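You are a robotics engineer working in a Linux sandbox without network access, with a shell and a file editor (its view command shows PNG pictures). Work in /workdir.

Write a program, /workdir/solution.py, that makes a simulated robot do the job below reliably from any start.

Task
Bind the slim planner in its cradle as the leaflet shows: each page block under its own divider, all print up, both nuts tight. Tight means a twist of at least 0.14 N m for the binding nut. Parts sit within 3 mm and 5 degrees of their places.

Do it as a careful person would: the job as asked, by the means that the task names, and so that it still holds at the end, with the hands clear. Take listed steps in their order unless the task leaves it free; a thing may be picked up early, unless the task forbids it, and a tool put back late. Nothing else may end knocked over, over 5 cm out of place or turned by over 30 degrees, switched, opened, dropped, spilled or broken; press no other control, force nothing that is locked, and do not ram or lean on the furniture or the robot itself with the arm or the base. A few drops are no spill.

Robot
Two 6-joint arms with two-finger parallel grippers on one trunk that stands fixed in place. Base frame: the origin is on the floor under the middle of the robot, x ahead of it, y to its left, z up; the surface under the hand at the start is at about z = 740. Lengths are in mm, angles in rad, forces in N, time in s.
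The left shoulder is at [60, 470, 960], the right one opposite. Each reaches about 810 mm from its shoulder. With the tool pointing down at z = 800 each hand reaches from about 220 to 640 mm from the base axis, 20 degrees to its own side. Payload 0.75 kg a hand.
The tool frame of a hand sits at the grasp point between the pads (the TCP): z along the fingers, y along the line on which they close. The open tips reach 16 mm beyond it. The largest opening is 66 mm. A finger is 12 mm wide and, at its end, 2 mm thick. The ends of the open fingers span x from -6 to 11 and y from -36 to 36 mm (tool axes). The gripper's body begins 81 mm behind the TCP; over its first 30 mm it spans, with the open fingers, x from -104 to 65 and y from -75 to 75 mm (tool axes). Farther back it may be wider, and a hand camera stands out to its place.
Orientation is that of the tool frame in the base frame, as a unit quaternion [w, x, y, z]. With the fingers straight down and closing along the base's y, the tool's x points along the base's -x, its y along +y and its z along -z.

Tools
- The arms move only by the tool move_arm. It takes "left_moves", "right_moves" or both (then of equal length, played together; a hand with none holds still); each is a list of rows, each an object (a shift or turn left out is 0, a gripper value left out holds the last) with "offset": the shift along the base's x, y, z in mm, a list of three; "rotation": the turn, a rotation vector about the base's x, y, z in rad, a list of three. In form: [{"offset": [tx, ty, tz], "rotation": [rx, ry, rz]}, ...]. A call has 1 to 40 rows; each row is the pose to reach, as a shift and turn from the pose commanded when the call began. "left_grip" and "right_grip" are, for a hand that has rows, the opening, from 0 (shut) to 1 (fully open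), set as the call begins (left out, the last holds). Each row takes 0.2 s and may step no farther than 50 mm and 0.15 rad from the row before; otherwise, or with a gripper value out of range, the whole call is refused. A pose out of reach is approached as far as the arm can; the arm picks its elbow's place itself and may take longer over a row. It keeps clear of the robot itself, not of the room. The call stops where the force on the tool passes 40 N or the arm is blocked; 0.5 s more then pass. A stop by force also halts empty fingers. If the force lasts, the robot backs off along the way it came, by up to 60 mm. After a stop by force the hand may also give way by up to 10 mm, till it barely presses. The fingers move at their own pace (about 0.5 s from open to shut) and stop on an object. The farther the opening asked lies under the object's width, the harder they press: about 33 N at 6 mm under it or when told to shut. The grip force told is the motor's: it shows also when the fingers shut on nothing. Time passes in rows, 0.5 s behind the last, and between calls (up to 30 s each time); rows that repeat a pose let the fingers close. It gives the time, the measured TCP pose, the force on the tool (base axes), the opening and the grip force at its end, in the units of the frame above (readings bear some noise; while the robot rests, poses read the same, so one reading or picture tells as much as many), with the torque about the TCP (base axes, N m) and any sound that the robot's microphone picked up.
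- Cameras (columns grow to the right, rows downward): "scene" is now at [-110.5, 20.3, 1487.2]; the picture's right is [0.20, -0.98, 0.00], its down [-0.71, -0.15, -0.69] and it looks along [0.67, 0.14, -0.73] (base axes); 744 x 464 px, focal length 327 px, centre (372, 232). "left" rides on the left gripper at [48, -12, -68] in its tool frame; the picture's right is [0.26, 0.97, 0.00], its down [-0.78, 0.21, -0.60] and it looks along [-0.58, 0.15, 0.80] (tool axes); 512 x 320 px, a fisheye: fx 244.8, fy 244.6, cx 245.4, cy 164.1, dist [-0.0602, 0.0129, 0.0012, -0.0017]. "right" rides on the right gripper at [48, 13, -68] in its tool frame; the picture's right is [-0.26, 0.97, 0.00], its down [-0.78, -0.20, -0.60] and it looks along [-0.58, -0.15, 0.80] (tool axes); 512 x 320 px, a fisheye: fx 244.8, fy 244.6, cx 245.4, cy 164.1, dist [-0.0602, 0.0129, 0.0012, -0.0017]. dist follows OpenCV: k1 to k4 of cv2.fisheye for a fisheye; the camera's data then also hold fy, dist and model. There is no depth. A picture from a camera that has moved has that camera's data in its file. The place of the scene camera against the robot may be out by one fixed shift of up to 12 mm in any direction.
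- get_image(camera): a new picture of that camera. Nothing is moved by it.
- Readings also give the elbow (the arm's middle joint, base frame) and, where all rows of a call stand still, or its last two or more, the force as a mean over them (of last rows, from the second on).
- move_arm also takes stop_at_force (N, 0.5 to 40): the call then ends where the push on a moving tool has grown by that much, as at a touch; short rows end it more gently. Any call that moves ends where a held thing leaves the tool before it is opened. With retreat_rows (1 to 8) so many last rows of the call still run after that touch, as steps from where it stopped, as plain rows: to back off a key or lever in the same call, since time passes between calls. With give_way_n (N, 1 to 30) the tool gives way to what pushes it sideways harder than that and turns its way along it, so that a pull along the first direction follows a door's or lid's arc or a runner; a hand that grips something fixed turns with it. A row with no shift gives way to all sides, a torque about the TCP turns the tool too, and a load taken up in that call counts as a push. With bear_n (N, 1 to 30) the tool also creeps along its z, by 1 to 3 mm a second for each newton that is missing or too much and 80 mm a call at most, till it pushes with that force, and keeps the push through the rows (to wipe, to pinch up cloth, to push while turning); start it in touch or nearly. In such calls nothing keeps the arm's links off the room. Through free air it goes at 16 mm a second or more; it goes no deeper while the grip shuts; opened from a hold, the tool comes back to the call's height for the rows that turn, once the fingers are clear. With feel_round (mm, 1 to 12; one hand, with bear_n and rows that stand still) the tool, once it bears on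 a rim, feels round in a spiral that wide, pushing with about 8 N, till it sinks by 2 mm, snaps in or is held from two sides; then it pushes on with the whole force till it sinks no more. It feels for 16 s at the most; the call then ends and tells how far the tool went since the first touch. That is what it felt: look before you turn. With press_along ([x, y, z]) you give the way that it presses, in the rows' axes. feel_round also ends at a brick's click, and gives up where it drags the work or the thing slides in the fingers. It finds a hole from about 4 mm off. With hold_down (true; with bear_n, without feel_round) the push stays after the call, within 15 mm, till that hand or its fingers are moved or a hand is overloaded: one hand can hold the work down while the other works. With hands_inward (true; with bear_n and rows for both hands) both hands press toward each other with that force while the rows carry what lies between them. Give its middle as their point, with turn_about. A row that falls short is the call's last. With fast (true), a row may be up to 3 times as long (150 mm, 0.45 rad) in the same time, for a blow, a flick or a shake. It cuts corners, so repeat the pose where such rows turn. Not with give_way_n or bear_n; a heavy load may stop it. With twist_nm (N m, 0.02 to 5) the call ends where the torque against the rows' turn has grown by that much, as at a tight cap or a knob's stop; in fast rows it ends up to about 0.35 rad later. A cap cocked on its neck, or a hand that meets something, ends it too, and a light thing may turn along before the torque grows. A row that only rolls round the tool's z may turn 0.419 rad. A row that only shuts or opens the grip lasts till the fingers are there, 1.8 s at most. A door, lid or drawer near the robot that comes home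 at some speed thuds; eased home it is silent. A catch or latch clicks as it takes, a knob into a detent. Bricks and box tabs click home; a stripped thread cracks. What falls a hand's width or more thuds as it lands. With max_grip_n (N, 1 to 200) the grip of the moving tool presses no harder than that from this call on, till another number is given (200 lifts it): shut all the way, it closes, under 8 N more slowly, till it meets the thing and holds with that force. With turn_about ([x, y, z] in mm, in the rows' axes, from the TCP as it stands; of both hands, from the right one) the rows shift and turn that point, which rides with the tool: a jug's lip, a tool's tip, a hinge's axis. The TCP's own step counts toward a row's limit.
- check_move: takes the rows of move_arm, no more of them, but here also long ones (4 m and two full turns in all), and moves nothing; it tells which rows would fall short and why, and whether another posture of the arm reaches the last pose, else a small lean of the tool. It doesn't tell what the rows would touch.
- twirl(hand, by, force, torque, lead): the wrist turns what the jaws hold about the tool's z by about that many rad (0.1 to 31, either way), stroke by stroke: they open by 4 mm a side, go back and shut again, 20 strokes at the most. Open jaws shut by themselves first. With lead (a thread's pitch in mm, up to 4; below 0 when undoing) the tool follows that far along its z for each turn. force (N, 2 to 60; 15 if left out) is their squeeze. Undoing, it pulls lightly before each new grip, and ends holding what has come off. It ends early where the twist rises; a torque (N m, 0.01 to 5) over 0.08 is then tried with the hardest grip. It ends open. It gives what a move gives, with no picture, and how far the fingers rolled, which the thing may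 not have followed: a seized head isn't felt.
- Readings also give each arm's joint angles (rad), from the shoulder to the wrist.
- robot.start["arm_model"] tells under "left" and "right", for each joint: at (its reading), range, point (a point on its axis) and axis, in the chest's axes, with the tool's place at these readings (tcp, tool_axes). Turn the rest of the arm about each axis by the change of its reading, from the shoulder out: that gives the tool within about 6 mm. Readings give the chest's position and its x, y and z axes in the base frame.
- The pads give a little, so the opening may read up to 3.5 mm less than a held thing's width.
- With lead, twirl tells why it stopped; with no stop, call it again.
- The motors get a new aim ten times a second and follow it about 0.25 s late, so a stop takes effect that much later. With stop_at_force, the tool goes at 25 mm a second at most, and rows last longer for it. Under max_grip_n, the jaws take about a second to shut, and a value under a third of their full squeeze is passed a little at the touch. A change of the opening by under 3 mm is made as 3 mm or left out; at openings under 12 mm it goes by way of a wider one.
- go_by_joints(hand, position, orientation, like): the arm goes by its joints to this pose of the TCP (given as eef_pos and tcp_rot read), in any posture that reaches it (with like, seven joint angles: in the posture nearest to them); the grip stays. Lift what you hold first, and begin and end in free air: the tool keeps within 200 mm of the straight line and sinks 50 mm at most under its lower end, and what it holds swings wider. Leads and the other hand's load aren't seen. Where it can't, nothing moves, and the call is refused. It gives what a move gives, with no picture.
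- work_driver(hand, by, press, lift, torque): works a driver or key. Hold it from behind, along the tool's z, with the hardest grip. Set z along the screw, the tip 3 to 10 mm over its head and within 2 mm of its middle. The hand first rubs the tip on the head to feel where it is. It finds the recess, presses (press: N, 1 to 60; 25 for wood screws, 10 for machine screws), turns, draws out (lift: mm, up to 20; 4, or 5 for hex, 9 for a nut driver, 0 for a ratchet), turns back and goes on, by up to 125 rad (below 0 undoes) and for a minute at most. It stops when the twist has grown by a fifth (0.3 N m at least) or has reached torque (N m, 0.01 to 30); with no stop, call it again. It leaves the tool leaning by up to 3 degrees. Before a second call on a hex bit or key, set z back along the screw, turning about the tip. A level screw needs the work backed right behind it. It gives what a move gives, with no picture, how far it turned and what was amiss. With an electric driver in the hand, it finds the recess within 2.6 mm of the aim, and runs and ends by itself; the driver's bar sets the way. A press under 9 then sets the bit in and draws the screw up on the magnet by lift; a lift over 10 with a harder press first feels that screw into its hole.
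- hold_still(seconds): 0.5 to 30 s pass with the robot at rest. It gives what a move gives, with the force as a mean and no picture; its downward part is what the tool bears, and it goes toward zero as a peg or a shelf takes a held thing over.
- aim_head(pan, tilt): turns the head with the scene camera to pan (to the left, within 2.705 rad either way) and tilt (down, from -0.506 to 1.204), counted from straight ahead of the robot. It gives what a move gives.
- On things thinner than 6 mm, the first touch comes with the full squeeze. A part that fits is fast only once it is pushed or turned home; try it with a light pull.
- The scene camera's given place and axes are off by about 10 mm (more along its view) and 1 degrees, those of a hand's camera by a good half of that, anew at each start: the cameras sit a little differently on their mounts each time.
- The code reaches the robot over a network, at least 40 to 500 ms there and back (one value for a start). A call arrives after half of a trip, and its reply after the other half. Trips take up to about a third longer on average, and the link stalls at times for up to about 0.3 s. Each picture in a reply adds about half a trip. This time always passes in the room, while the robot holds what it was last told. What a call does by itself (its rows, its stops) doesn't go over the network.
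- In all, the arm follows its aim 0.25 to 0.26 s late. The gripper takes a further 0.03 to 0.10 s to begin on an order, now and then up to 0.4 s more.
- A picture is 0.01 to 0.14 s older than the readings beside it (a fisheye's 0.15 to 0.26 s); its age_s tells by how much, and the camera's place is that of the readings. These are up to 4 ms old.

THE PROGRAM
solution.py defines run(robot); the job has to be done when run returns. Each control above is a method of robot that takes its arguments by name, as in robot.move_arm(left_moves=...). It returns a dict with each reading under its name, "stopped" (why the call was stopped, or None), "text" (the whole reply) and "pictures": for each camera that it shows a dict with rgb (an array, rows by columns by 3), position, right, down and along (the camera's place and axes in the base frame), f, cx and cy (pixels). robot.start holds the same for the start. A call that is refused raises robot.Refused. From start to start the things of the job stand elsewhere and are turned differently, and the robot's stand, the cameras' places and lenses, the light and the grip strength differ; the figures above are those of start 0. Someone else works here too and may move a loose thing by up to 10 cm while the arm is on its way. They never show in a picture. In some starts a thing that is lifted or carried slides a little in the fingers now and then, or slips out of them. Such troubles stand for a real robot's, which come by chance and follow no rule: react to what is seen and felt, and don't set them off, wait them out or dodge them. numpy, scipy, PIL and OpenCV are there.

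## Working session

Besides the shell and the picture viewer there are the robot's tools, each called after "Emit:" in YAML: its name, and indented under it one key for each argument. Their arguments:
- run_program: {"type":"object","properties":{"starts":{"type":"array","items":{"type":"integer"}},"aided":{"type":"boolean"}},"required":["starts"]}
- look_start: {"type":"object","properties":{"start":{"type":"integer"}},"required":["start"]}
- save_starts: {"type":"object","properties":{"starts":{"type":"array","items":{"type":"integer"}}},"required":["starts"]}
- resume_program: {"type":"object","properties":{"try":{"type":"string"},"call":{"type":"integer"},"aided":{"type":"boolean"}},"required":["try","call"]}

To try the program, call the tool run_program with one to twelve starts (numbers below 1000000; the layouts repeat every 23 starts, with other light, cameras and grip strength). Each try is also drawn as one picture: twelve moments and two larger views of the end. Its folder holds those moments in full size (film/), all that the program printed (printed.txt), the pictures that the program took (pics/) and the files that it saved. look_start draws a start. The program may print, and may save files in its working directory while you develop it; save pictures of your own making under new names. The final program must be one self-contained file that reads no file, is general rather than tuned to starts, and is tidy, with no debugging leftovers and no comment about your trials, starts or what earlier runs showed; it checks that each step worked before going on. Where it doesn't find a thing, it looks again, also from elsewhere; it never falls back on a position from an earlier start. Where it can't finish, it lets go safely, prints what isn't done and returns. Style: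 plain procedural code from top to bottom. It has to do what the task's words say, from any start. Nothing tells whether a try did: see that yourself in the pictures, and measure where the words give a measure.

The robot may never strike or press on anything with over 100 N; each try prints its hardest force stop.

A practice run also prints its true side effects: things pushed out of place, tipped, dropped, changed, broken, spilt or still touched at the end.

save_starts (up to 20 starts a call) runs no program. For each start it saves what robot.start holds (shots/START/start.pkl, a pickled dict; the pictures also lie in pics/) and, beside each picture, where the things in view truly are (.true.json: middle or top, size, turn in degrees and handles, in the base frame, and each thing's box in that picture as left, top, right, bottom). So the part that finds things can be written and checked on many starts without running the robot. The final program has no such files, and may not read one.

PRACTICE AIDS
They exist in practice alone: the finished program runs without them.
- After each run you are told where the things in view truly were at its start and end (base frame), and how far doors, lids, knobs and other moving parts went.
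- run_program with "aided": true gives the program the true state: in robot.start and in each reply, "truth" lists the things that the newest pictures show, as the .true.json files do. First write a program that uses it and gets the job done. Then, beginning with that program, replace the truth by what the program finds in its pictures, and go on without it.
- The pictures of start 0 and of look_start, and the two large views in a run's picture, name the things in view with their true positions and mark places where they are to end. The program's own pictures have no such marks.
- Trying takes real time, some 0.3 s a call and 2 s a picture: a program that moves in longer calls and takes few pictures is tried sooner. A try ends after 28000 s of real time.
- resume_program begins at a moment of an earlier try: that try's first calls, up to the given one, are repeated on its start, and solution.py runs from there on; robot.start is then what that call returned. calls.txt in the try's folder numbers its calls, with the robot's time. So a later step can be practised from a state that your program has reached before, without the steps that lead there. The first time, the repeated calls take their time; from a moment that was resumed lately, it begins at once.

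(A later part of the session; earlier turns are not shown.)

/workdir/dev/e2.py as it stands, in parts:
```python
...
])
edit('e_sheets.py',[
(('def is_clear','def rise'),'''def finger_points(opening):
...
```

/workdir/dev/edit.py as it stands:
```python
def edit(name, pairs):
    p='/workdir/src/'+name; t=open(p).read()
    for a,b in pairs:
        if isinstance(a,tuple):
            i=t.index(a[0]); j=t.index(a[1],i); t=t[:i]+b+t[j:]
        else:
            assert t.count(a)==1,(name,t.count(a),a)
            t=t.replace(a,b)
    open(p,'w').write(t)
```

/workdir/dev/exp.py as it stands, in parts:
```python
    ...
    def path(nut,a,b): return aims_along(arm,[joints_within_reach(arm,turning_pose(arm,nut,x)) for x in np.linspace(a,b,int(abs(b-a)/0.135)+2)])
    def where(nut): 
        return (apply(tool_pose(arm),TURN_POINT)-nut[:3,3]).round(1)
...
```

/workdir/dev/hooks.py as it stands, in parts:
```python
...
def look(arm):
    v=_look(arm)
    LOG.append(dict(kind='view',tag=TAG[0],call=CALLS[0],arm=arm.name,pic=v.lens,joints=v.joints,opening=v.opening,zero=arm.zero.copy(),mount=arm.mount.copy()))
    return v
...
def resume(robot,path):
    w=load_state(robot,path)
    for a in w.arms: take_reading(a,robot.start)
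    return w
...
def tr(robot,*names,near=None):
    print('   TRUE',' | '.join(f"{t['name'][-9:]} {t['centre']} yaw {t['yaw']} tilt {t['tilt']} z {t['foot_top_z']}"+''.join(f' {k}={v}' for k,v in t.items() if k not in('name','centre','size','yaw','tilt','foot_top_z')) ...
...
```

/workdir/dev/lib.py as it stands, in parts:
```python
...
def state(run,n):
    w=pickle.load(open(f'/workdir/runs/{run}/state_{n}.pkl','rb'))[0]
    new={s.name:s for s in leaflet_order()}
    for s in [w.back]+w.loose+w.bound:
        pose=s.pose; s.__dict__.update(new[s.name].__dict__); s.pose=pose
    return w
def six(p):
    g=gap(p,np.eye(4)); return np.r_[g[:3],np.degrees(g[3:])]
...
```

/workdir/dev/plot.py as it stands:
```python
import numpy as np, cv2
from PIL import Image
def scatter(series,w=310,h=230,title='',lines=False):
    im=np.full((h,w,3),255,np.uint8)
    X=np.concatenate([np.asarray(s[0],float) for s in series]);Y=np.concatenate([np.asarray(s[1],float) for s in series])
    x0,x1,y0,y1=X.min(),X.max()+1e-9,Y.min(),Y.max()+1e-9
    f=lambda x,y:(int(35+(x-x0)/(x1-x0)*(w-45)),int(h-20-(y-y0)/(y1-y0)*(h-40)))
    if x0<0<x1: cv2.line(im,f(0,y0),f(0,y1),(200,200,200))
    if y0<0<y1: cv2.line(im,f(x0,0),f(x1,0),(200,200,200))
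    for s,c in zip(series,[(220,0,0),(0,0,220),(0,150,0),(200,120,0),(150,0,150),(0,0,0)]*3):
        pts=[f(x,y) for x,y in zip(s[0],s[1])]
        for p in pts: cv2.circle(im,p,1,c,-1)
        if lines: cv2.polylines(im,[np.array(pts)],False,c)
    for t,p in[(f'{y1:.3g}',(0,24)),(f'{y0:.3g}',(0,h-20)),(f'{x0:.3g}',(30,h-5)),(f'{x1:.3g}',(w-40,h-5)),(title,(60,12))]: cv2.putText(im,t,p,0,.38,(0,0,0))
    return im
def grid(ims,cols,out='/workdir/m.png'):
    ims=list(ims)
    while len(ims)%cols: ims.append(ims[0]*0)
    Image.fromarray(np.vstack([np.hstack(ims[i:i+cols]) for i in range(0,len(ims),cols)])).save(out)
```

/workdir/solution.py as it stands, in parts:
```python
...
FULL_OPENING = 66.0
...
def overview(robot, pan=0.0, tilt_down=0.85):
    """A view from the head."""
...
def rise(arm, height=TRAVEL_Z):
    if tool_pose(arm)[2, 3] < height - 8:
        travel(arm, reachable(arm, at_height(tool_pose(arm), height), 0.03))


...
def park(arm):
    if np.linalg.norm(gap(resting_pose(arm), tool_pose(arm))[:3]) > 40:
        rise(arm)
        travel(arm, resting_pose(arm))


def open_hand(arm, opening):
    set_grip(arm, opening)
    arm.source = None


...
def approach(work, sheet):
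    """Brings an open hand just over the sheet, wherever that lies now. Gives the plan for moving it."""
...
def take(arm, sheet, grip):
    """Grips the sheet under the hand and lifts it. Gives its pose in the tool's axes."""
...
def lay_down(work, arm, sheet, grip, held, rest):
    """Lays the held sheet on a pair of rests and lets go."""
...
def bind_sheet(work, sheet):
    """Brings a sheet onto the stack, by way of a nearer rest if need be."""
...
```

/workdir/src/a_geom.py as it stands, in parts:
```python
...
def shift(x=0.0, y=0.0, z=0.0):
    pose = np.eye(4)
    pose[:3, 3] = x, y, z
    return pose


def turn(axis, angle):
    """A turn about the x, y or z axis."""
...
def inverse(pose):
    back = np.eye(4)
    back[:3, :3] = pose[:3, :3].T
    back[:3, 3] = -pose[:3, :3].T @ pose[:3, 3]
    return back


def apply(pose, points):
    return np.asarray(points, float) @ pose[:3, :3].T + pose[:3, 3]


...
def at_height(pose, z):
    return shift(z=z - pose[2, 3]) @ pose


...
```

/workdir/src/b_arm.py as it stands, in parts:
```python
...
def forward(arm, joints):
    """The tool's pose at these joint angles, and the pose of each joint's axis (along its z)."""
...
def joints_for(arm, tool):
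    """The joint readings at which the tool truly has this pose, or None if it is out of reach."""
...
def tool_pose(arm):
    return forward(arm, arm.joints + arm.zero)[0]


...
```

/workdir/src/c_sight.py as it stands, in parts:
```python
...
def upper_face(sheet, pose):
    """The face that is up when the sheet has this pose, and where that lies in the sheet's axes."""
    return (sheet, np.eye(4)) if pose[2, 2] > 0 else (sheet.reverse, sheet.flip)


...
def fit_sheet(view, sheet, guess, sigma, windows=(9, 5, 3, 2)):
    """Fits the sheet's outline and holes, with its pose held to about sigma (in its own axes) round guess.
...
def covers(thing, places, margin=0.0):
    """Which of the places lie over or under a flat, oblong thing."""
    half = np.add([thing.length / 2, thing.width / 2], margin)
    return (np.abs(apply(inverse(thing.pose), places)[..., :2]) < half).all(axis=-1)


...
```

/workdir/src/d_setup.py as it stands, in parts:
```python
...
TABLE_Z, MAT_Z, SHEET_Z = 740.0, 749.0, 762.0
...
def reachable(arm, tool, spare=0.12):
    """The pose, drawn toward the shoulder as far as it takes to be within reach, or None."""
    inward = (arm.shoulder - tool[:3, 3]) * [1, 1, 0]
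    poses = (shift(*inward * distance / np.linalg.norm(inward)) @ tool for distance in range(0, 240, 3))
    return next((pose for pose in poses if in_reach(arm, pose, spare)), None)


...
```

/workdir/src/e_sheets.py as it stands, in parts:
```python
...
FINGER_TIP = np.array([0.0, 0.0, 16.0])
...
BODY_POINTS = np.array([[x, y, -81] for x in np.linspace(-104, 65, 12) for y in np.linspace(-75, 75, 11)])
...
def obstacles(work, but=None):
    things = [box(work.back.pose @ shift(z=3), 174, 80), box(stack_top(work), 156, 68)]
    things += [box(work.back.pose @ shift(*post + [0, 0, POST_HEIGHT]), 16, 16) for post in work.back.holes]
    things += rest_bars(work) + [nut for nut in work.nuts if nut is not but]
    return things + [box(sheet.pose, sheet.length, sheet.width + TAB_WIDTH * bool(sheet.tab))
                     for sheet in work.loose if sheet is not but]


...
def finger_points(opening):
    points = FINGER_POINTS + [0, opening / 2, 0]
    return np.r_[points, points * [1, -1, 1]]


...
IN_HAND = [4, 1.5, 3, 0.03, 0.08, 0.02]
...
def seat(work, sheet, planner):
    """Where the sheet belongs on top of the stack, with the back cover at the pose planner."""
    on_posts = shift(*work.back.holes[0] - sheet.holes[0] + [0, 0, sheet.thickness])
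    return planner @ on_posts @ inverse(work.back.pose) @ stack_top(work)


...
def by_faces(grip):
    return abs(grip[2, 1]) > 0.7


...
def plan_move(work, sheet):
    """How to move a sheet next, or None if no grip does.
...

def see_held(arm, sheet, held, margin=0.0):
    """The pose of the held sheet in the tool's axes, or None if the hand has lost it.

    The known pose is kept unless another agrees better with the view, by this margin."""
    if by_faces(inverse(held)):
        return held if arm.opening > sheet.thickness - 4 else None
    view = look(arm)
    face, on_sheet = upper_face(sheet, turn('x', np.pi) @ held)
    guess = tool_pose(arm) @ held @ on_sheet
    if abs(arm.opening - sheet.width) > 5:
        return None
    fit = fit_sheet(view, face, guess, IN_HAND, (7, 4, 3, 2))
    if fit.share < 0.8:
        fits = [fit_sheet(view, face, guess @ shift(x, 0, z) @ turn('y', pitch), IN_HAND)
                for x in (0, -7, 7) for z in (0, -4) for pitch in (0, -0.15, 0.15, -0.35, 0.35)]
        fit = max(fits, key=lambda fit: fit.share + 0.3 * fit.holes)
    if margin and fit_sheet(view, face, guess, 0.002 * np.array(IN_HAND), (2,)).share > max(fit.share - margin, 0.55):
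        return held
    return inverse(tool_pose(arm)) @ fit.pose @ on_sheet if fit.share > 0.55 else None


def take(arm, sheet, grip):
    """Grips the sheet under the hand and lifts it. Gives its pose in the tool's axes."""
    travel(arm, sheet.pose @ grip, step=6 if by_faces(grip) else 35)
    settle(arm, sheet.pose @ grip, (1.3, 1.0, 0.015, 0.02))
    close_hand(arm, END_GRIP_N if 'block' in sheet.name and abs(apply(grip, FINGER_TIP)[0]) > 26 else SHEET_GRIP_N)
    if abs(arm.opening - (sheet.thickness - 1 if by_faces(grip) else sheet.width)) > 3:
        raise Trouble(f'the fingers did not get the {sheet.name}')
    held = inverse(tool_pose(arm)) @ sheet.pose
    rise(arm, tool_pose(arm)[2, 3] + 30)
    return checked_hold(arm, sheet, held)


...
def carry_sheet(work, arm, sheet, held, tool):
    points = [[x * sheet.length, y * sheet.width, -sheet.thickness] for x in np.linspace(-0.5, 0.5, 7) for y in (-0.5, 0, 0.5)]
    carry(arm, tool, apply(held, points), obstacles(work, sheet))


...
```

View /workdir/m.png

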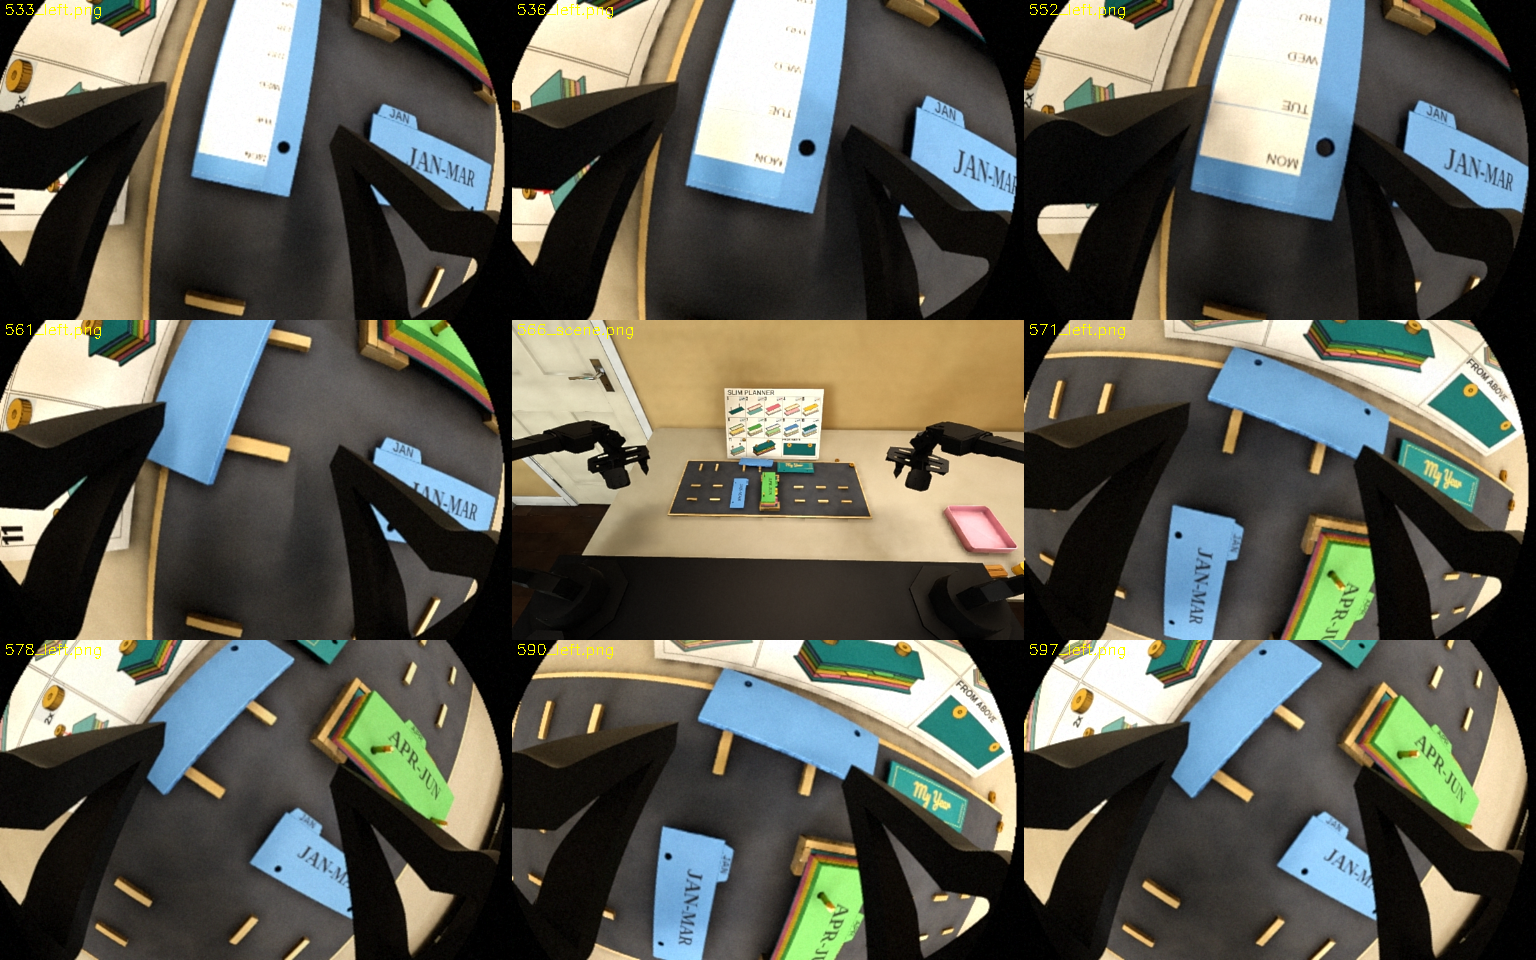

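```bash
cd /workdir && cat > dev/t70.py <<'E'
exec(open('/workdir/dev/lib.py').read())
def show(w,sh):
    t=time.time(); p=plan_move(w,sh); t=time.time()-t
    if p is None: return f'None {t:.1f}s'
    return f"{p.arm.name} tip {apply(p.grip,FINGER_TIP).round()} faces {by_faces(p.grip)} "+('posts' if p.rest is None else f"rest {six(p.rest)[[0,1,5]].round()} stance {six(p.stance).round()} toolz {p.tool[:3,2].round(2)} j {joints_for(p.arm,p.tool).round(1)}")+f' {t:.1f}s'
for st in (130,175,239,310,448,545,584):
    w=state('040_start20',st); sh=w.loose[0]; base=sh.pose.copy(); print(sh.name,six(base).round())
    print('  up  ',show(w,sh))
    for nm,m in (('flip y',sh.flip),('flip x',sh.flip@turn('z',np.pi))):
        sh.pose=base@m; print('  '+nm,show(w,sh))
w=state('040_start20',448); sh=w.loose[0]; base=sh.pose.copy()
sh.pose=shift(33,-17,0)@base@shift(z=-sh.thickness)@turn('x',np.pi); print(six(sh.pose),show(w,sh))
E
python3 dev/t70.py
```

```text
pink block [ 483. -203.  764.    0.    0.    0.]
  up   right tip [  6.   0. -10.] faces False posts 0.6s
  flip y right tip [60.  0.  2.] faces False rest [ 483. -203. -180.] stance [-37.   0.  57.   0. -54.   0.] toolz [0.99 0.1  0.04] j [ 0.9  0.7  2.1 -2.4  1.4  2.9] 0.8s
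  flip x right tip [-60.  -0.   2.] faces False rest [ 483. -203.    0.] stance [37.  0. 57.  0. 54.  0.] toolz [0.99 0.1  0.04] j [ 0.9  0.7  2.1 -2.4  1.4  2.9] 0.7s
pink divider [481. 307. 760.   0.   0.   0.]
  up   left tip [ 6.  0. -6.] faces False posts 0.2s
  flip y None 0.4s
  flip x None 0.4s
yellow block [623. 274. 766.   0.   0.  90.]
  up   left tip [ -6.   0. -10.] faces False rest [481. 307.   0.] stance [0. 0. 0. 0. 0. 0.] toolz [-0.5  -0.   -0.87] j [0.3 1.  1.1 0.2 1.6 0.3] 0.4s
  flip y left tip [-34.  -0.   4.] faces False rest [623. 274. -90.] stance [47.  0. 62.  0. 63.  0.] toolz [ 0.07 -0.99 -0.11] j [ 0.   1.1  1.   1.6  1.4 -2. ] 0.6s
  flip x None 0.6s
yellow divider [ 483. -113.  759.    0.    0.    0.]
  up   right tip [13.  0. -6.] faces False posts 0.1s
  flip y right tip [14.  0.  4.] faces False rest [ 483. -203. -180.] stance [-42.   0.  65.   0. -63.   0.] toolz [ 1.    0.   -0.05] j [ 0.8  0.8  2.  -2.3  1.3  2.8] 0.2s
  flip x right tip [-52.  -0.   3.] faces False rest [ 483. -113.    0.] stance [33.  0. 59.  0. 54.  0.] toolz [1.   0.   0.04] j [ 1.   0.9  1.8 -2.1  1.4  2.7] 0.1s
blue block [624.  85. 766.   0.   0.  90.]
  up   left tip [24. -0. -9.] faces False rest [ 481.  217. -180.] stance [0. 0. 0. 0. 0. 0.] toolz [ 0.55  0.14 -0.83] j [ 0.8  0.6  1.9 -1.1  0.6 -1.4] 0.3s
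  flip y left tip [-60.  -0.   4.] faces False rest [481. 217.   0.] stance [47.  0. 62.  0. 63.  0.] toolz [ 0.99 -0.06 -0.11] j [ 0.8  0.6  2.2 -2.3  1.2  2.8] 0.3s
  flip x left tip [60.  0.  4.] faces False rest [ 481.  217. -180.] stance [-47.   0.  62.   0. -63.   0.] toolz [ 0.99 -0.06 -0.11] j [ 0.8  0.6  2.2 -2.3  1.2  2.8] 0.4s
blue divider [482. 128. 760.   0.   0.   0.]
  up   left tip [ 6.  0. -6.] faces False posts 0.2s
  flip y left tip [14.  0.  4.] faces False rest [ 482.  128. -180.] stance [-33.   0.  59.   0. -54.   0.] toolz [1.   0.   0.04] j [ 1.   0.9  1.7 -2.1  1.3  2.8] 0.3s
  flip x left tip [-14.  -0.   4.] faces False rest [482. 128.   0.] stance [33.  0. 59.  0. 54.  0.] toolz [1.   0.   0.04] j [ 1.   0.9  1.7 -2.1  1.3  2.8] 0.4s
front cover [ 628. -106.  760.    0.    0.   90.]
  up   right tip [-60.   0.  -6.] faces False rest [ 483. -113.    0.] stance [0. 0. 0. 0. 0. 0.] toolz [ 0.5  -0.07 -0.87] j [ 1.   0.7  1.6 -0.8  0.7 -1.6] 0.3s
  flip y right tip [60.  0.  3.] faces False rest [ 483. -203. -180.] stance [-45.   0.  68.   0. -63.   0.] toolz [ 1.    0.07 -0.05] j [ 0.8  0.6  2.1 -2.4  1.3  2.8] 0.3s
  flip x right tip [-60.  -0.   3.] faces False rest [ 483. -113.    0.] stance [35.  0. 62.  0. 54.  0.] toolz [1.   0.07 0.04] j [ 1.   0.8  1.8 -2.2  1.3  2.7] 0.3s
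[656.89  67.62 758.56 127.04 127.52   0.  ] None 0.3s
```

```bash
cd /workdir && cat > dev/t71.py <<'E'
exec(open('/workdir/dev/lib.py').read())
PATH=[]
def follow(arm,path):
    PATH[:]=[arm.joints]+list(path); arm.joints=path[-1]
def go(w,sh,verbose=False):
    p=plan_move(w,sh)
    if p is None: return 'None'
    a=p.arm; a.joints=joints_for(a,reachable(a,shift(z=30)@sh.pose@p.grip,0.03)); a.opening=sh.width; held=inverse(p.grip)
    tool=shift(z=30)@p.tool if p.rest is not None else shift(z=25)@at_height(seat(w,sh,w.back.pose),814+sh.thickness)@p.grip
    try: carry_sheet(w,a,sh,held,tool)
    except Trouble as t: return str(t)
    P=np.array(PATH); fine=np.concatenate([np.linspace(x,y,6) for x,y in zip(P,P[1:])])
    T=[forward(a,j+a.zero)[0] for j in fine]
    pts=np.array([[x*sh.length,y*sh.width,z] for x in np.linspace(-.5,.5,15) for y in np.linspace(-.5,.5,6) for z in(0,-sh.thickness)])
    pts=np.r_[apply(held,pts),finger_points(a.opening),BODY_POINTS]; things=obstacles(w,sh)
    pl=np.array([apply(t,pts) for t in T]); fl=np.max([np.where(covers(t,pl,3),t.pose[2,3],MAT_Z) for t in things],axis=0)
    if verbose:
        for j in P: t=forward(a,j+a.zero)[0]; print('    ',j.round(2),(t@held)[:3,3].round(),(t@held)[:3,2].round(2))
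    return f'{a.name} n {len(P)} jump {np.abs(np.diff(P,axis=0)).max():.2f} clearance {(pl[...,2]-fl).min():.0f} mean z {np.mean([(t@held)[2,3] for t in T]):.0f} max {np.max([(t@held)[2,3] for t in T]):.0f}'
if __name__=='__main__':
  for st in (130,175,239,310,354,407,448,545,584):
    w=state('040_start20',st); sh=w.loose[0]; base=sh.pose.copy(); print(sh.name,six(base).round())
    print('  up  ',go(w,sh))
    for nm,m in (('flip y',sh.flip),('flip x',sh.flip@turn('z',np.pi))):
        sh.pose=base@m; print('  '+nm,go(w,sh,st==130 and nm=='flip y'))
E
python3 dev/t71.py
```

```text
pink block [ 483. -203.  764.    0.    0.    0.]
  up   right n 11 jump 0.19 clearance 20 mean z 819 max 846
     [ 0.88  0.49  1.98 -1.06  0.63 -1.49] [ 483. -203.  787.] [ 0. -0. -1.]
     [ 0.88  0.49  1.98 -1.08  0.64 -1.41] [ 485. -210.  789.] [ 0.02  0.02 -1.  ]
     [ 0.88  0.49  1.99 -1.11  0.66 -1.33] [ 486. -217.  790.] [ 0.04  0.04 -1.  ]
     [ 0.88  0.49  1.99 -1.13  0.67 -1.25] [ 487. -224.  791.] [ 0.06  0.05 -1.  ]
     [ 0.88  0.5   2.   -1.16  0.68 -1.17] [ 489. -231.  792.] [ 0.09  0.07 -0.99]
     [ 0.88  0.5   2.   -1.19  0.7  -1.08] [ 490. -237.  794.] [ 0.12  0.09 -0.99]
     [ 0.88  0.51  2.   -1.21  0.71 -1.  ] [ 490. -243.  795.] [ 0.15  0.1  -0.98]
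     [ 0.88  0.51  2.01 -1.24  0.72 -0.92] [ 491. -249.  796.] [ 0.18  0.12 -0.98]
     [ 0.87  0.52  2.01 -1.27  0.74 -0.83] [ 492. -255.  797.] [ 0.21  0.13 -0.97]
     [ 0.87  0.52  2.01 -1.3   0.75 -0.75] [ 492. -261.  798.] [ 0.25  0.15 -0.96]
     [ 0.87  0.52  2.02 -1.32  0.76 -0.68] [ 493. -266.  802.] [ 0.28  0.16 -0.95]
     [ 0.87  0.51  2.02 -1.33  0.78 -0.61] [ 493. -271.  807.] [ 0.32  0.18 -0.93]
     [ 0.87  0.51  2.02 -1.35  0.8  -0.54] [ 493. -276.  812.] [ 0.36  0.19 -0.91]
     [ 0.87  0.5   2.03 -1.37  0.81 -0.47] [ 493. -281.  816.] [ 0.39  0.2  -0.9 ]
     [ 0.87  0.5   2.03 -1.39  0.83 -0.4 ] [ 493. -285.  820.] [ 0.43  0.22 -0.88]
     [ 0.87  0.5   2.04 -1.41  0.84 -0.32] [ 493. -289.  824.] [ 0.47  0.23 -0.85]
     [ 0.87  0.5   2.04 -1.44  0.85 -0.24] [ 493. -293.  827.] [ 0.51  0.24 -0.83]
     [ 0.87  0.5   2.04 -1.46  0.87 -0.17] [ 493. -297.  829.] [ 0.54  0.25 -0.8 ]
     [ 0.87  0.5   2.05 -1.49  0.88 -0.09] [ 493. -300.  831.] [ 0.58  0.26 -0.77]
     [ 0.87  0.51  2.05 -1.51  0.89 -0.  ] [ 493. -303.  832.] [ 0.62  0.27 -0.74]
     [ 0.87  0.51  2.05 -1.54  0.91  0.08] [ 493. -305.  832.] [ 0.65  0.28 -0.71]
     [ 0.87  0.52  2.06 -1.57  0.92  0.16] [ 493. -308.  832.] [ 0.68  0.29 -0.67]
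     [ 0.87  0.53  2.06 -1.6   0.93  0.25] [ 494. -310.  831.] [ 0.72  0.29 -0.63]
     [ 0.87  0.53  2.06 -1.63  0.95  0.34] [ 494. -311.  830.] [ 0.75  0.3  -0.59]
     [ 0.87  0.54  2.07 -1.66  0.96  0.43] [ 494. -313.  828.] [ 0.78  0.31 -0.55]
     [ 0.87  0.55  2.07 -1.69  0.98  0.51] [ 494. -314.  827.] [ 0.8   0.31 -0.51]
     [ 0.87  0.56  2.07 -1.72  0.99  0.6 ] [ 495. -315.  825.] [ 0.83  0.32 -0.46]
     [ 0.87  0.57  2.07 -1.75  1.01  0.69] [ 495. -315.  823.] [ 0.85  0.32 -0.42]
     [ 0.87  0.59  2.08 -1.78  1.02  0.78] [ 496. -315.  820.] [ 0.87  0.32 -0.37]
     [ 0.87  0.6   2.08 -1.81  1.04  0.87] [ 496. -315.  816.] [ 0.89  0.33 -0.32]
     [ 0.87  0.62  2.08 -1.84  1.05  0.96] [ 497. -314.  812.] [ 0.9   0.33 -0.27]
     [ 0.87  0.61  2.08 -1.86  1.07  1.03] [ 498. -313.  815.] [ 0.92  0.33 -0.22]
     [ 0.87  0.6   2.09 -1.88  1.08  1.1 ] [ 499. -312.  818.] [ 0.93  0.33 -0.17]
     [ 0.87  0.6   2.09 -1.9   1.09  1.17] [ 500. -311.  822.] [ 0.94  0.32 -0.12]
     [ 0.87  0.59  2.1  -1.92  1.1   1.24] [ 501. -309.  825.] [ 0.94  0.32 -0.07]
     [ 0.87  0.58  2.1  -1.94  1.12  1.31] [ 503. -306.  828.] [ 0.95  0.32 -0.02]
     [ 0.87  0.58  2.11 -1.96  1.13  1.39] [ 504. -304.  830.] [0.95 0.31 0.03]
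     [ 0.87  0.54  2.12 -1.97  1.13  1.43] [ 506. -301.  843.] [0.95 0.3  0.07]
     [ 0.87  0.54  2.12 -1.99  1.14  1.51] [ 507. -298.  845.] [0.95 0.3  0.12]
     [ 0.87  0.53  2.13 -2.02  1.15  1.58] [ 509. -294.  847.] [0.94 0.29 0.17]
     [ 0.87  0.53  2.13 -2.04  1.17  1.66] [ 510. -290.  848.] [0.94 0.27 0.21]
     [ 0.87  0.53  2.14 -2.07  1.18  1.74] [ 512. -286.  850.] [0.93 0.26 0.25]
     [ 0.87  0.53  2.14 -2.09  1.19  1.81] [ 513. -281.  851.] [0.92 0.25 0.29]
     [ 0.87  0.53  2.14 -2.12  1.2   1.89] [ 515. -276.  852.] [0.91 0.23 0.33]
     [ 0.87  0.53  2.15 -2.14  1.22  1.97] [ 516. -271.  852.] [0.9  0.22 0.37]
     [ 0.87  0.54  2.15 -2.17  1.23  2.06] [ 517. -265.  852.] [0.89 0.2  0.4 ]
     [ 0.87  0.54  2.15 -2.2   1.24  2.14] [ 518. -259.  852.] [0.88 0.18 0.43]
     [ 0.87  0.55  2.16 -2.22  1.26  2.23] [ 519. -253.  850.] [0.87 0.16 0.46]
     [ 0.87  0.56  2.16 -2.25  1.28  2.31] [ 520. -246.  850.] [0.86 0.14 0.49]
     [ 0.87  0.57  2.16 -2.28  1.29  2.4 ] [ 521. -239.  849.] [0.85 0.12 0.51]
     [ 0.87  0.58  2.16 -2.3   1.31  2.48] [ 521. -233.  848.] [0.84 0.09 0.53]
     [ 0.87  0.61  2.16 -2.33  1.34  2.58] [ 521. -225.  841.] [0.83 0.07 0.55]
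     [ 0.87  0.62  2.16 -2.36  1.36  2.66] [ 521. -218.  841.] [0.83 0.05 0.56]
     [ 0.87  0.64  2.16 -2.39  1.38  2.75] [ 521. -210.  839.] [0.82 0.03 0.57]
     [ 0.87  0.65  2.16 -2.41  1.4   2.83] [ 520. -203.  840.] [0.81 0.   0.58]
     [ 0.87  0.61  2.17 -2.41  1.37  2.81] [ 520. -203.  852.] [0.81 0.   0.58]
  flip y right n 56 jump 0.10 clearance 20 mean z 826 max 852
  flip x right n 56 jump 0.10 clearance 20 mean z 826 max 852
pink divider [481. 307. 760.   0.   0.   0.]
  up   left n 15 jump 0.16 clearance 20 mean z 813 max 841
  flip y None
  flip x None
yellow block [623. 274. 766.   0.   0.  90.]
  up   left n 17 jump 0.09 clearance 23 mean z 796 max 796
  flip y left n 35 jump 0.21 clearance 19 mean z 830 max 858
  flip x None
yellow divider [ 483. -113.  759.    0.    0.    0.]
  up   right n 9 jump 0.18 clearance 20 mean z 824 max 841
  flip y right n 60 jump 0.10 clearance 20 mean z 819 max 854
  flip x right n 54 jump 0.10 clearance 20 mean z 822 max 851
green block [481. 217. 765.   0.   0.   0.]
  up   left n 11 jump 0.17 clearance 20 mean z 826 max 846
  flip y left n 54 jump 0.11 clearance 20 mean z 820 max 857
  flip x left n 54 jump 0.11 clearance 20 mean z 820 max 857
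green divider [ 484. -293.  759.    0.    0.    0.]
  up   right n 15 jump 0.17 clearance 20 mean z 810 max 841
  flip y right n 32 jump 0.09 clearance 20 mean z 835 max 867
  flip x right n 53 jump 0.09 clearance 20 mean z 819 max 871
blue block [624.  85. 766.   0.   0.  90.]
  up   left n 46 jump 0.12 clearance 20 mean z 807 max 842
  flip y left n 29 jump 0.18 clearance 20 mean z 846 max 857
  flip x left n 29 jump 0.18 clearance 20 mean z 846 max 857
blue divider [482. 128. 760.   0.   0.   0.]
  up   left n 9 jump 0.15 clearance 20 mean z 832 max 841
  flip y left n 57 jump 0.11 clearance 20 mean z 832 max 890
  flip x left n 31 jump 0.38 clearance 30 mean z 865 max 897
front cover [ 628. -106.  760.    0.    0.   90.]
  up   right n 46 jump 0.12 clearance 20 mean z 799 max 826
  flip y right n 31 jump 0.16 clearance 20 mean z 844 max 860
  flip x right n 47 jump 0.10 clearance 20 mean z 840 max 858
```

```bash
cd /workdir && cat > dev/faults.py <<'E'
def turn_over(w, sheet):
    fake = copy.copy(sheet.reverse); fake.reverse = sheet; fake.flip = sheet.flip; fake.pose = sheet.pose @ sheet.flip
    i = w.loose.index(sheet) if False else [s is sheet for s in w.loose].index(True); w.loose[i] = fake
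    try:
        plan = approach(w, fake); held = take(plan.arm, fake, plan.grip); lay_down(w, fake, held, plan)
    finally: w.loose[i] = sheet
    park(plan.arm)
def tell(w, name):
    overview(w.robot); tr(w.robot, name)
def drop_at(w, sheet, pose):
    plan = approach(w, sheet); held = take(plan.arm, sheet, plan.grip)
    carry_sheet(w, plan.arm, sheet, held, pose @ inverse(held)); open_hand(plan.arm, FULL_OPENING); rise(plan.arm); park(plan.arm)
E
cat > dev/exp.py <<'E'
exec(open('/workdir/dev/faults.py').read())
def main(robot):
    w=resume(robot,'/workdir/runs/040_start20/state_130.pkl')
    sh=w.loose[0]; tell(w,'pink')
    turn_over(w,sh); tell(w,'pink')
    bind_sheet(w,sh); tell(w,'pink')
E
sed -i 's#^exec(open(./workdir/dev/faults.py.).read())##' dev/exp.py
cat > dev/b.sh <<'E'
cd /workdir; cat src/*.py dev/hooks.py dev/faults.py ${1:-dev/exp.py} > solution.py; python3 -m py_compile solution.py
E
sh dev/b.sh
```

```text
(no output)
```

Emit:
resume_program:
  try: "040_start20"
  call: 130
  aided: true

```text
start 20: the program ran to its end; ended at 210 s after 22 calls; force stops 0; side effects: pl pages pink is still touched; picture: runs/046_start20/film.png
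truly, at the start (base frame, mm): page block middle [480.0, -206.0, 760.0], turned -90.0 degrees; tab divider middle [480.0, 300.0, 758.0], turned -90.0 degrees; page block middle [621.0, 270.0, 760.0], turned 0.0 degrees; tab divider middle [480.0, -120.0, 758.0], turned -90.0 degrees; page block middle [480.0, 214.0, 760.0], turned -90.0 degrees; tab divider middle [480.0, -300.0, 758.0], turned -90.0 degrees; page block middle [621.0, 80.0, 760.0], turned 0.0 degrees; tab divider middle [480.0, 120.0, 758.0], turned -90.0 degrees; planner front cover middle [625.0, -110.0, 758.0], turned 0.0 degrees; binding nut middle [648.0, -363.0, 754.0], turned 171.0 degrees; binding nut middle [481.0, -360.0, 754.0], turned -72.0 degrees; planner back cover middle [485.0, 0.0, 788.0], turned -90.0 degrees; binding board middle [525.0, 0.0, 753.0], turned -90.0 degrees
truly, at the end (base frame, mm): page block middle [516.0, -207.0, 850.0], turned 87.0 degrees; tab divider middle [480.0, 300.0, 758.0], turned -90.0 degrees; page block middle [621.0, 270.0, 760.0], turned 0.0 degrees; tab divider middle [480.0, -120.0, 758.0], turned -90.0 degrees; page block middle [480.0, 214.0, 760.0], turned -90.0 degrees; tab divider middle [480.0, -300.0, 758.0], turned -90.0 degrees; page block middle [621.0, 80.0, 760.0], turned 0.0 degrees; tab divider middle [480.0, 120.0, 758.0], turned -90.0 degrees; planner front cover middle [625.0, -110.0, 758.0], turned 0.0 degrees; binding nut middle [648.0, -363.0, 754.0], turned 171.0 degrees; binding nut middle [481.0, -360.0, 754.0], turned -72.0 degrees; planner back cover middle [485.0, 0.0, 788.0], turned -90.0 degrees; binding board middle [525.0, 0.0, 753.0], turned -90.0 degrees; planner leaflet middle [807.0, 44.0, 873.0], turned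 -88.0 degrees
    raise Trouble(f'the {sheet.name} slipped out')
<run_path>.Trouble: the pink block slipped out
END calls 152 rss 115 cpu 4 wall 179 recoveries 0
```

```bash
cd /workdir && cat runs/046_start20/trace.txt | cut -c1-220 | tail -22; ls runs/046_start20/pics runs/046_start20/film| tr '\n' ' '
```

```text
   TRUE 
  [140] approach right at [ 484. -203.  759.   -0.  180.   -6.] tip [60.  0.  2.] faces False rest (array([ 483., -203., -180.]), array([-37.,   0.,  57.,   0., -54.,   0.]))
  [152] lay_down LOST open 50.1
Traceback (most recent call last):
  File "solution.py", line 1983, in run
    try: main(robot)
         ~~~~^^^^^^^
  File "solution.py", line 2065, in main
    turn_over(w,sh); tell(w,'pink')
    ~~~~~~~~~^^^^^^
  File "solution.py", line 2053, in turn_over
    plan = approach(w, fake); held = take(plan.arm, fake, plan.grip); lay_down(w, fake, held, plan)
                                                                      ~~~~~~~~^^^^^^^^^^^^^^^^^^^^^
  File "solution.py", line 1993, in g
    try: r=f(*a,**k)
           ~^^^^^^^^
  File "solution.py", line 1383, in lay_down
    held = checked_hold(arm, sheet, held)
  File "solution.py", line 1370, in checked_hold
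    raise Trouble(f'the {sheet.name} slipped out')
<run_path>.Trouble: the pink block slipped out
END calls 152 rss 115 cpu 4 wall 179 recoveries 0
runs/046_start20/film: 00_0s.png 01_15s.png 02_34s.png 03_49s.png 04_70s.png 05_81s.png 06_100s.png 07_114s.png 08_134s.png 09_167s.png 10_187s.png 11_210s.png  runs/046_start20/pics: 153_right.json 153_right.png 156_scene.json 156_scene.png 161_right.json 161_right.png 165_right.json 165_right.png 172_right.json 172_right.png 178_right.json 178_right.png 
```

View /workdir/runs/046_start20/film.png

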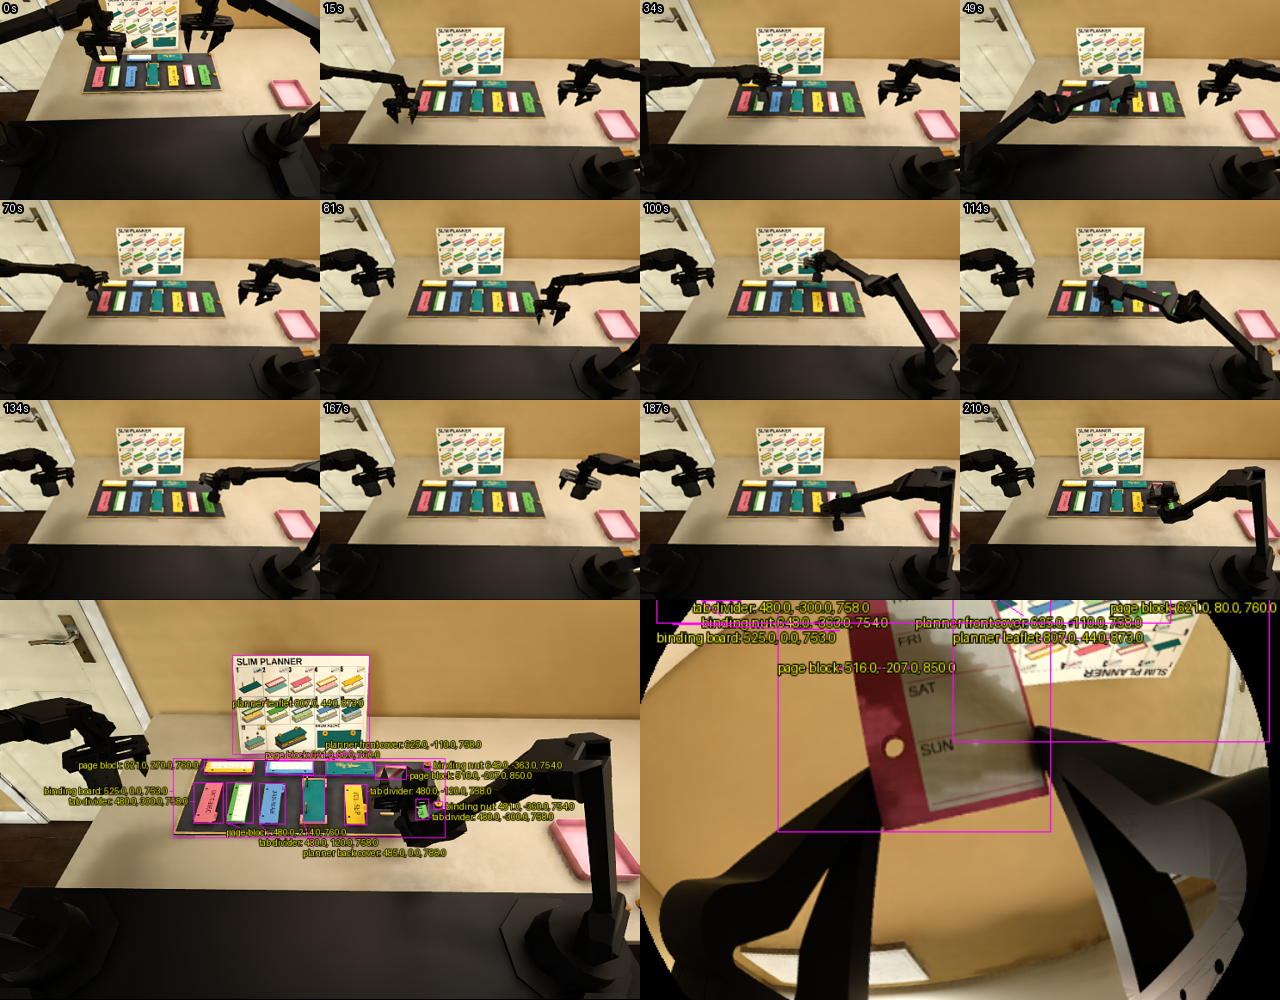

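```bash
cd /workdir && cat > dev/e3.py <<'E'
import sys; sys.path.insert(0,'dev')
from edit import edit
edit('e_sheets.py',[(("def see_held(","    fit = fit_sheet(view, face, guess, IN_HAND, (7"),'''def grips_well(arm, sheet, grip):
    """Whether the fingers stand as far apart as they do on the sheet."""
    return abs(arm.opening - (sheet.thickness - 1 if by_faces(grip) else sheet.width)) <= 3


def see_held(arm, sheet, held, margin=0.0):
    """The pose of the held sheet in the tool's axes, or None if the hand has lost it.

    The known pose is kept unless another agrees better with the view, by this margin."""
    if by_faces(inverse(held)) or tool_pose(arm)[2, 2] > -0.3:
        return held if grips_well(arm, sheet, inverse(held)) else None
    view = look(arm)
    face, on_sheet = upper_face(sheet, turn('x', np.pi) @ held)
    guess = tool_pose(arm) @ held @ on_sheet
    if abs(arm.opening - sheet.width) > 5:
        return None
'''),("    if abs(arm.opening - (sheet.thickness - 1 if by_faces(grip) else sheet.width)) > 3:\n","    if not grips_well(arm, sheet, grip):\n")])
E
python3 dev/e3.py; cat > dev/exp.py <<'E'
def main(robot):
    w=resume(robot,'/workdir/runs/040_start20/state_130.pkl')
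    sh=w.loose[0]; tell(w,sh)
    turn_over(w,sh); tell(w,sh)
    bind_sheet(w,sh); tell(w,sh)
    sh=w.loose[2]; w.loose.insert(0,w.loose.pop(2)); tell(w,sh)
    turn_over(w,sh); tell(w,sh)
    bind_sheet(w,sh); tell(w,sh)
E
python3 - <<'E'
p='/workdir/dev/faults.py'; t=open(p).read()
t=t.replace("""def tell(w, name):
    overview(w.robot); tr(w.robot, name)""","""def tell(w, s):
    for a in w.arms: park(a)
    overview(w.robot); now={json.dumps(t['centre'])+str(t['yaw'])+str(t['tilt']):t for t in w.robot.truth or []}
    print('TRUE',CALLS[0],[(t['name'],t['centre'],t['yaw'],t['tilt']) for k,t in now.items() if SEEN and not any(np.abs(np.subtract(t['centre'],o['centre'])).max()<1.5 and abs(t['yaw']-o['yaw'])<2 for o in SEEN)]); SEEN[:]=now.values()
SEEN=[]
import json""")
open(p,'w').write(t)
E
sh dev/b.sh
```

```text
(no output)
```

Emit:
resume_program:
  try: "040_start20"
  call: 130
  aided: true

```text
start 20: the program ran to its end; ended at 501 s after 212 calls; force stops 0; side effects: none; picture: runs/047_start20/film.png
truly, at the start (base frame, mm): page block middle [480.0, -206.0, 760.0], turned -90.0 degrees; tab divider middle [480.0, 300.0, 758.0], turned -90.0 degrees; page block middle [621.0, 270.0, 760.0], turned 0.0 degrees; tab divider middle [480.0, -120.0, 758.0], turned -90.0 degrees; page block middle [480.0, 214.0, 760.0], turned -90.0 degrees; tab divider middle [480.0, -300.0, 758.0], turned -90.0 degrees; page block middle [621.0, 80.0, 760.0], turned 0.0 degrees; tab divider middle [480.0, 120.0, 758.0], turned -90.0 degrees; planner front cover middle [625.0, -110.0, 758.0], turned 0.0 degrees; binding nut middle [648.0, -363.0, 754.0], turned 171.0 degrees; binding nut middle [481.0, -360.0, 754.0], turned -72.0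 degrees; planner back cover middle [485.0, 0.0, 788.0], turned -90.0 degrees; binding board middle [525.0, 0.0, 753.0], turned -90.0 degrees
truly, at the end (base frame, mm): page block middle [486.0, 3.0, 769.0], turned -90.0 degrees; tab divider middle [480.0, 300.0, 758.0], turned -90.0 degrees; page block middle [621.0, 270.0, 760.0], turned 0.0 degrees; tab divider middle [486.0, 0.0, 774.0], turned -90.0 degrees; page block middle [480.0, 214.0, 760.0], turned -90.0 degrees; tab divider middle [480.0, -300.0, 758.0], turned -90.0 degrees; page block middle [621.0, 80.0, 760.0], turned 0.0 degrees; tab divider middle [480.0, 120.0, 758.0], turned -90.0 degrees; planner front cover middle [625.0, -110.0, 758.0], turned 0.0 degrees; binding nut middle [648.0, -363.0, 754.0], turned 171.0 degrees; binding nut middle [481.0, -360.0, 754.0], turned -72.0 degrees; caddy middle [335.0, -730.0, 757.0], turned -90.0 degrees; burnisher middle [185.0, -690.0, 752.0], turned -86.0 degrees
  [322] start_on_posts True [-0.7 -1.2 -6.7 -0.4  0.  -0.4]
TRUE 342 [('tab divider', [486.0, 0.0, 774.0], -90.0, 0)]
END calls 342 rss 133 cpu 13 wall 375 recoveries 0
```

```bash
cd /workdir && cat runs/047_start20/trace.txt | cut -c1-220 | tail -32
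```

```text
TRUE 134 []
  [141] approach right at [ 484. -203.  759.   -0.  180.   -5.] tip [60.  0.  2.] faces False rest (array([ 483., -203., -180.]), array([-37.,   0.,  57.,   0., -54.,   0.]))
  [154] lay_down 
TRUE 160 [('page block', [486.0, -199.0, 760.0], 85.0, 180)]
STATE 160 (59s) pink block
  [173] approach right at [ 490. -195.  758. -179.    8.   -1.] tip [-60.  -0.   2.] faces False rest (array([ 483., -203.,    0.]), array([37.,  0., 57.,  0., 54.,  0.]))
  [186] lay_down 
  [195] approach right at [ 488. -207.  765.    0.    0.    4.] tip [  6.   0. -10.] faces False rest None
  [212] start_on_posts True [-1.  -1.  -8.5 -0.6  0.9  0.1]
TRUE 233 [('page block', [486.0, 4.0, 769.0], -90.0, 0)]
TRUE 235 []
  [243] approach right at [ 483. -112.  757.   -0.  180.    0.] tip [52.  0.  4.] faces False rest (array([ 483., -203., -180.]), array([-42.,   0.,  65.,   0., -63.,   0.]))
  [257] lay_down 
TRUE 263 [('tab divider', [485.0, -198.0, 758.0], 88.0, 180)]
STATE 263 (247s) yellow divider
  [276] relocate [ 488.4  -198.22  756.96 -179.97    3.18    0.  ]
  [284] approach right at [ 489. -198.  757. -180.    3.    0.] tip [-52.  -0.   3.] faces False rest (array([ 483., -113.,    0.]), array([33.,  0., 59.,  0., 54.,  0.]))
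  [295] lay_down 
  [304] approach right at [ 489. -115.  760.    0.    0.    3.] tip [13.  0. -6.] faces False rest None
  [322] start_on_posts True [-0.7 -1.2 -6.7 -0.4  0.  -0.4]
TRUE 342 [('tab divider', [486.0, 0.0, 774.0], -90.0, 0)]
END calls 342 rss 133 cpu 13 wall 375 recoveries 0
```

```bash
cd /workdir && head -3 runs/041_start73/calls.txt | cut -c1-200; grep -c . runs/041_start73/calls.txt; for r in runs/039_* runs/040_*; do grep -B1 -E "left the tool|slipped out" $r/trace.txt 2>/dev/null | grep -v '^--' | cut -c1-150 | sed "s#^#${r:5} #"; done | head -60
```

```text
1 1.6 s go_by_joints
2 3.3 s go_by_joints
3 4.5 s aim_head
1177
039_start10    stroke 22 0.0 -0.07;   stroke 23 0.0 0.21;   on post [ 1.1 -1.1 -3.8] 0.82 0.17
039_start10 [1186] Trying again: the left arm did not get through: stopped in row 1 (left hand): the held thing left the tool; the commanded pose is now the measu
039_start16   [259] approach left tip [ 6.  -9.5] rest None
039_start16 [266] Trying again: the left arm did not get through: stopped in row 5 (left hand): the held thing left the tool; the commanded pose is now the measur
039_start16   [318] start_on_posts False [ 0.9 -1.   0.5  6.4 -1.2  0.2]
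039_start16 [329] Trying again: the left arm did not get through: stopped in row 2 (left hand): the held thing left the tool; the commanded pose is now the measur
039_start17   [181] approach left tip [ 6.  -5.5] rest None
039_start17 [235] Trying again: the left arm did not get through: stopped in row 2 (left hand): the held thing left the tool; the commanded pose is now the measur
039_start17 While letting go: the left arm did not get through: stopped in row 3 (left hand): the held thing left the tool; the commanded pose is now the measured
039_start7   [439]  LOST open 0.0
039_start7 [439] Trying again: the blue block slipped out.
039_start9   [478] approach left tip [ 6.  -9.5] rest None
039_start9 [485] Trying again: the left arm did not get through: stopped in row 5 (left hand): the held thing left the tool; the commanded pose is now the measur
040_start49   [505] approach left tip [ 6.  -5.5] rest None
040_start49 [510] Trying again: the left arm did not get through: stopped in row 3 (left hand): the held thing left the tool; the commanded pose is now the measur
040_start52   [452] settle failed (1.3, 1.0, 0.015, 0.02) [ 0.67 -0.22 -1.41  0.97  0.44 -0.31]
040_start52 [454] Trying again: the left arm did not get through: stopped in row 3 (left hand): the held thing left the tool; the commanded pose is now the measur
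040_start52   [569] approach right tip [-34.    -6.84] rest [ 475. -117.   -0.]
040_start52 [579] Trying again: the right arm did not get through: stopped in row 5 (right hand): the held thing left the tool; the commanded pose is now the meas
040_start52 While letting go: the left arm did not get through: stopped in row 1 (right hand): the held thing left the tool; the commanded pose is now the measure
040_start63   [138] approach right tip [ 6.  -9.5] rest None
040_start63 [144] Trying again: the right arm did not get through: stopped in row 5 (right hand): the held thing left the tool; the commanded pose is now the meas
```

```bash
cd /workdir && for r in runs/041_*; do grep -v "is not to be found" $r/printed.txt | cut -c1-120 | sed "s#^#${r:5} #"; done | head -40
```

```text
041_start70 Trying again: the right arm did not get through: stopped in row 5 (right hand): the held thing left the tool; the comman
041_start70 The planner is bound.
041_start73 Trying again: the right arm did not get through: stopped in row 5 (right hand): the held thing left the tool; the comman
041_start73 Trying again: the left arm did not get through: stopped in row 5 (left hand): the held thing left the tool; the commande
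041_start73 Stopped: the blue block could not be put on the posts. Not done: blue block, blue divider, front cover, putting the nuts
041_start76 Trying again: the blue block slipped out.
041_start76 Trying again: the left arm did not get through: stopped in row 4 (left hand): the held thing left the tool; the commande
041_start76 Trying again: a post is not to be seen.
041_start76 The planner is bound.
041_start77 Trying again: the board with all its sheets is not to be seen.
041_start77 Trying again: the board with all its sheets is not to be seen.
041_start77 Stopped: the board with all its sheets is not to be seen. Not done: pink block, pink divider, yellow block, yellow divid
041_start78 Trying again: the left arm did not get through: stopped in row 12 (left hand): the held thing left the tool; the command
041_start78 The planner is bound.
041_start79 The planner is bound.
041_start81 The planner is bound.
041_start83 Trying again: the right arm did not get through: stopped in row 3 (right hand): the held thing left the tool; the comman
041_start83 The planner is bound.
041_start85 Trying again: the left arm did not get through: stopped in row 5 (left hand): the held thing left the tool; the commande
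041_start85 The planner is bound.
041_start87 The planner is bound.
041_start88 The planner is bound.
041_start90 Trying again: the nut has slid in the fingers.
041_start90 The planner is bound.
```

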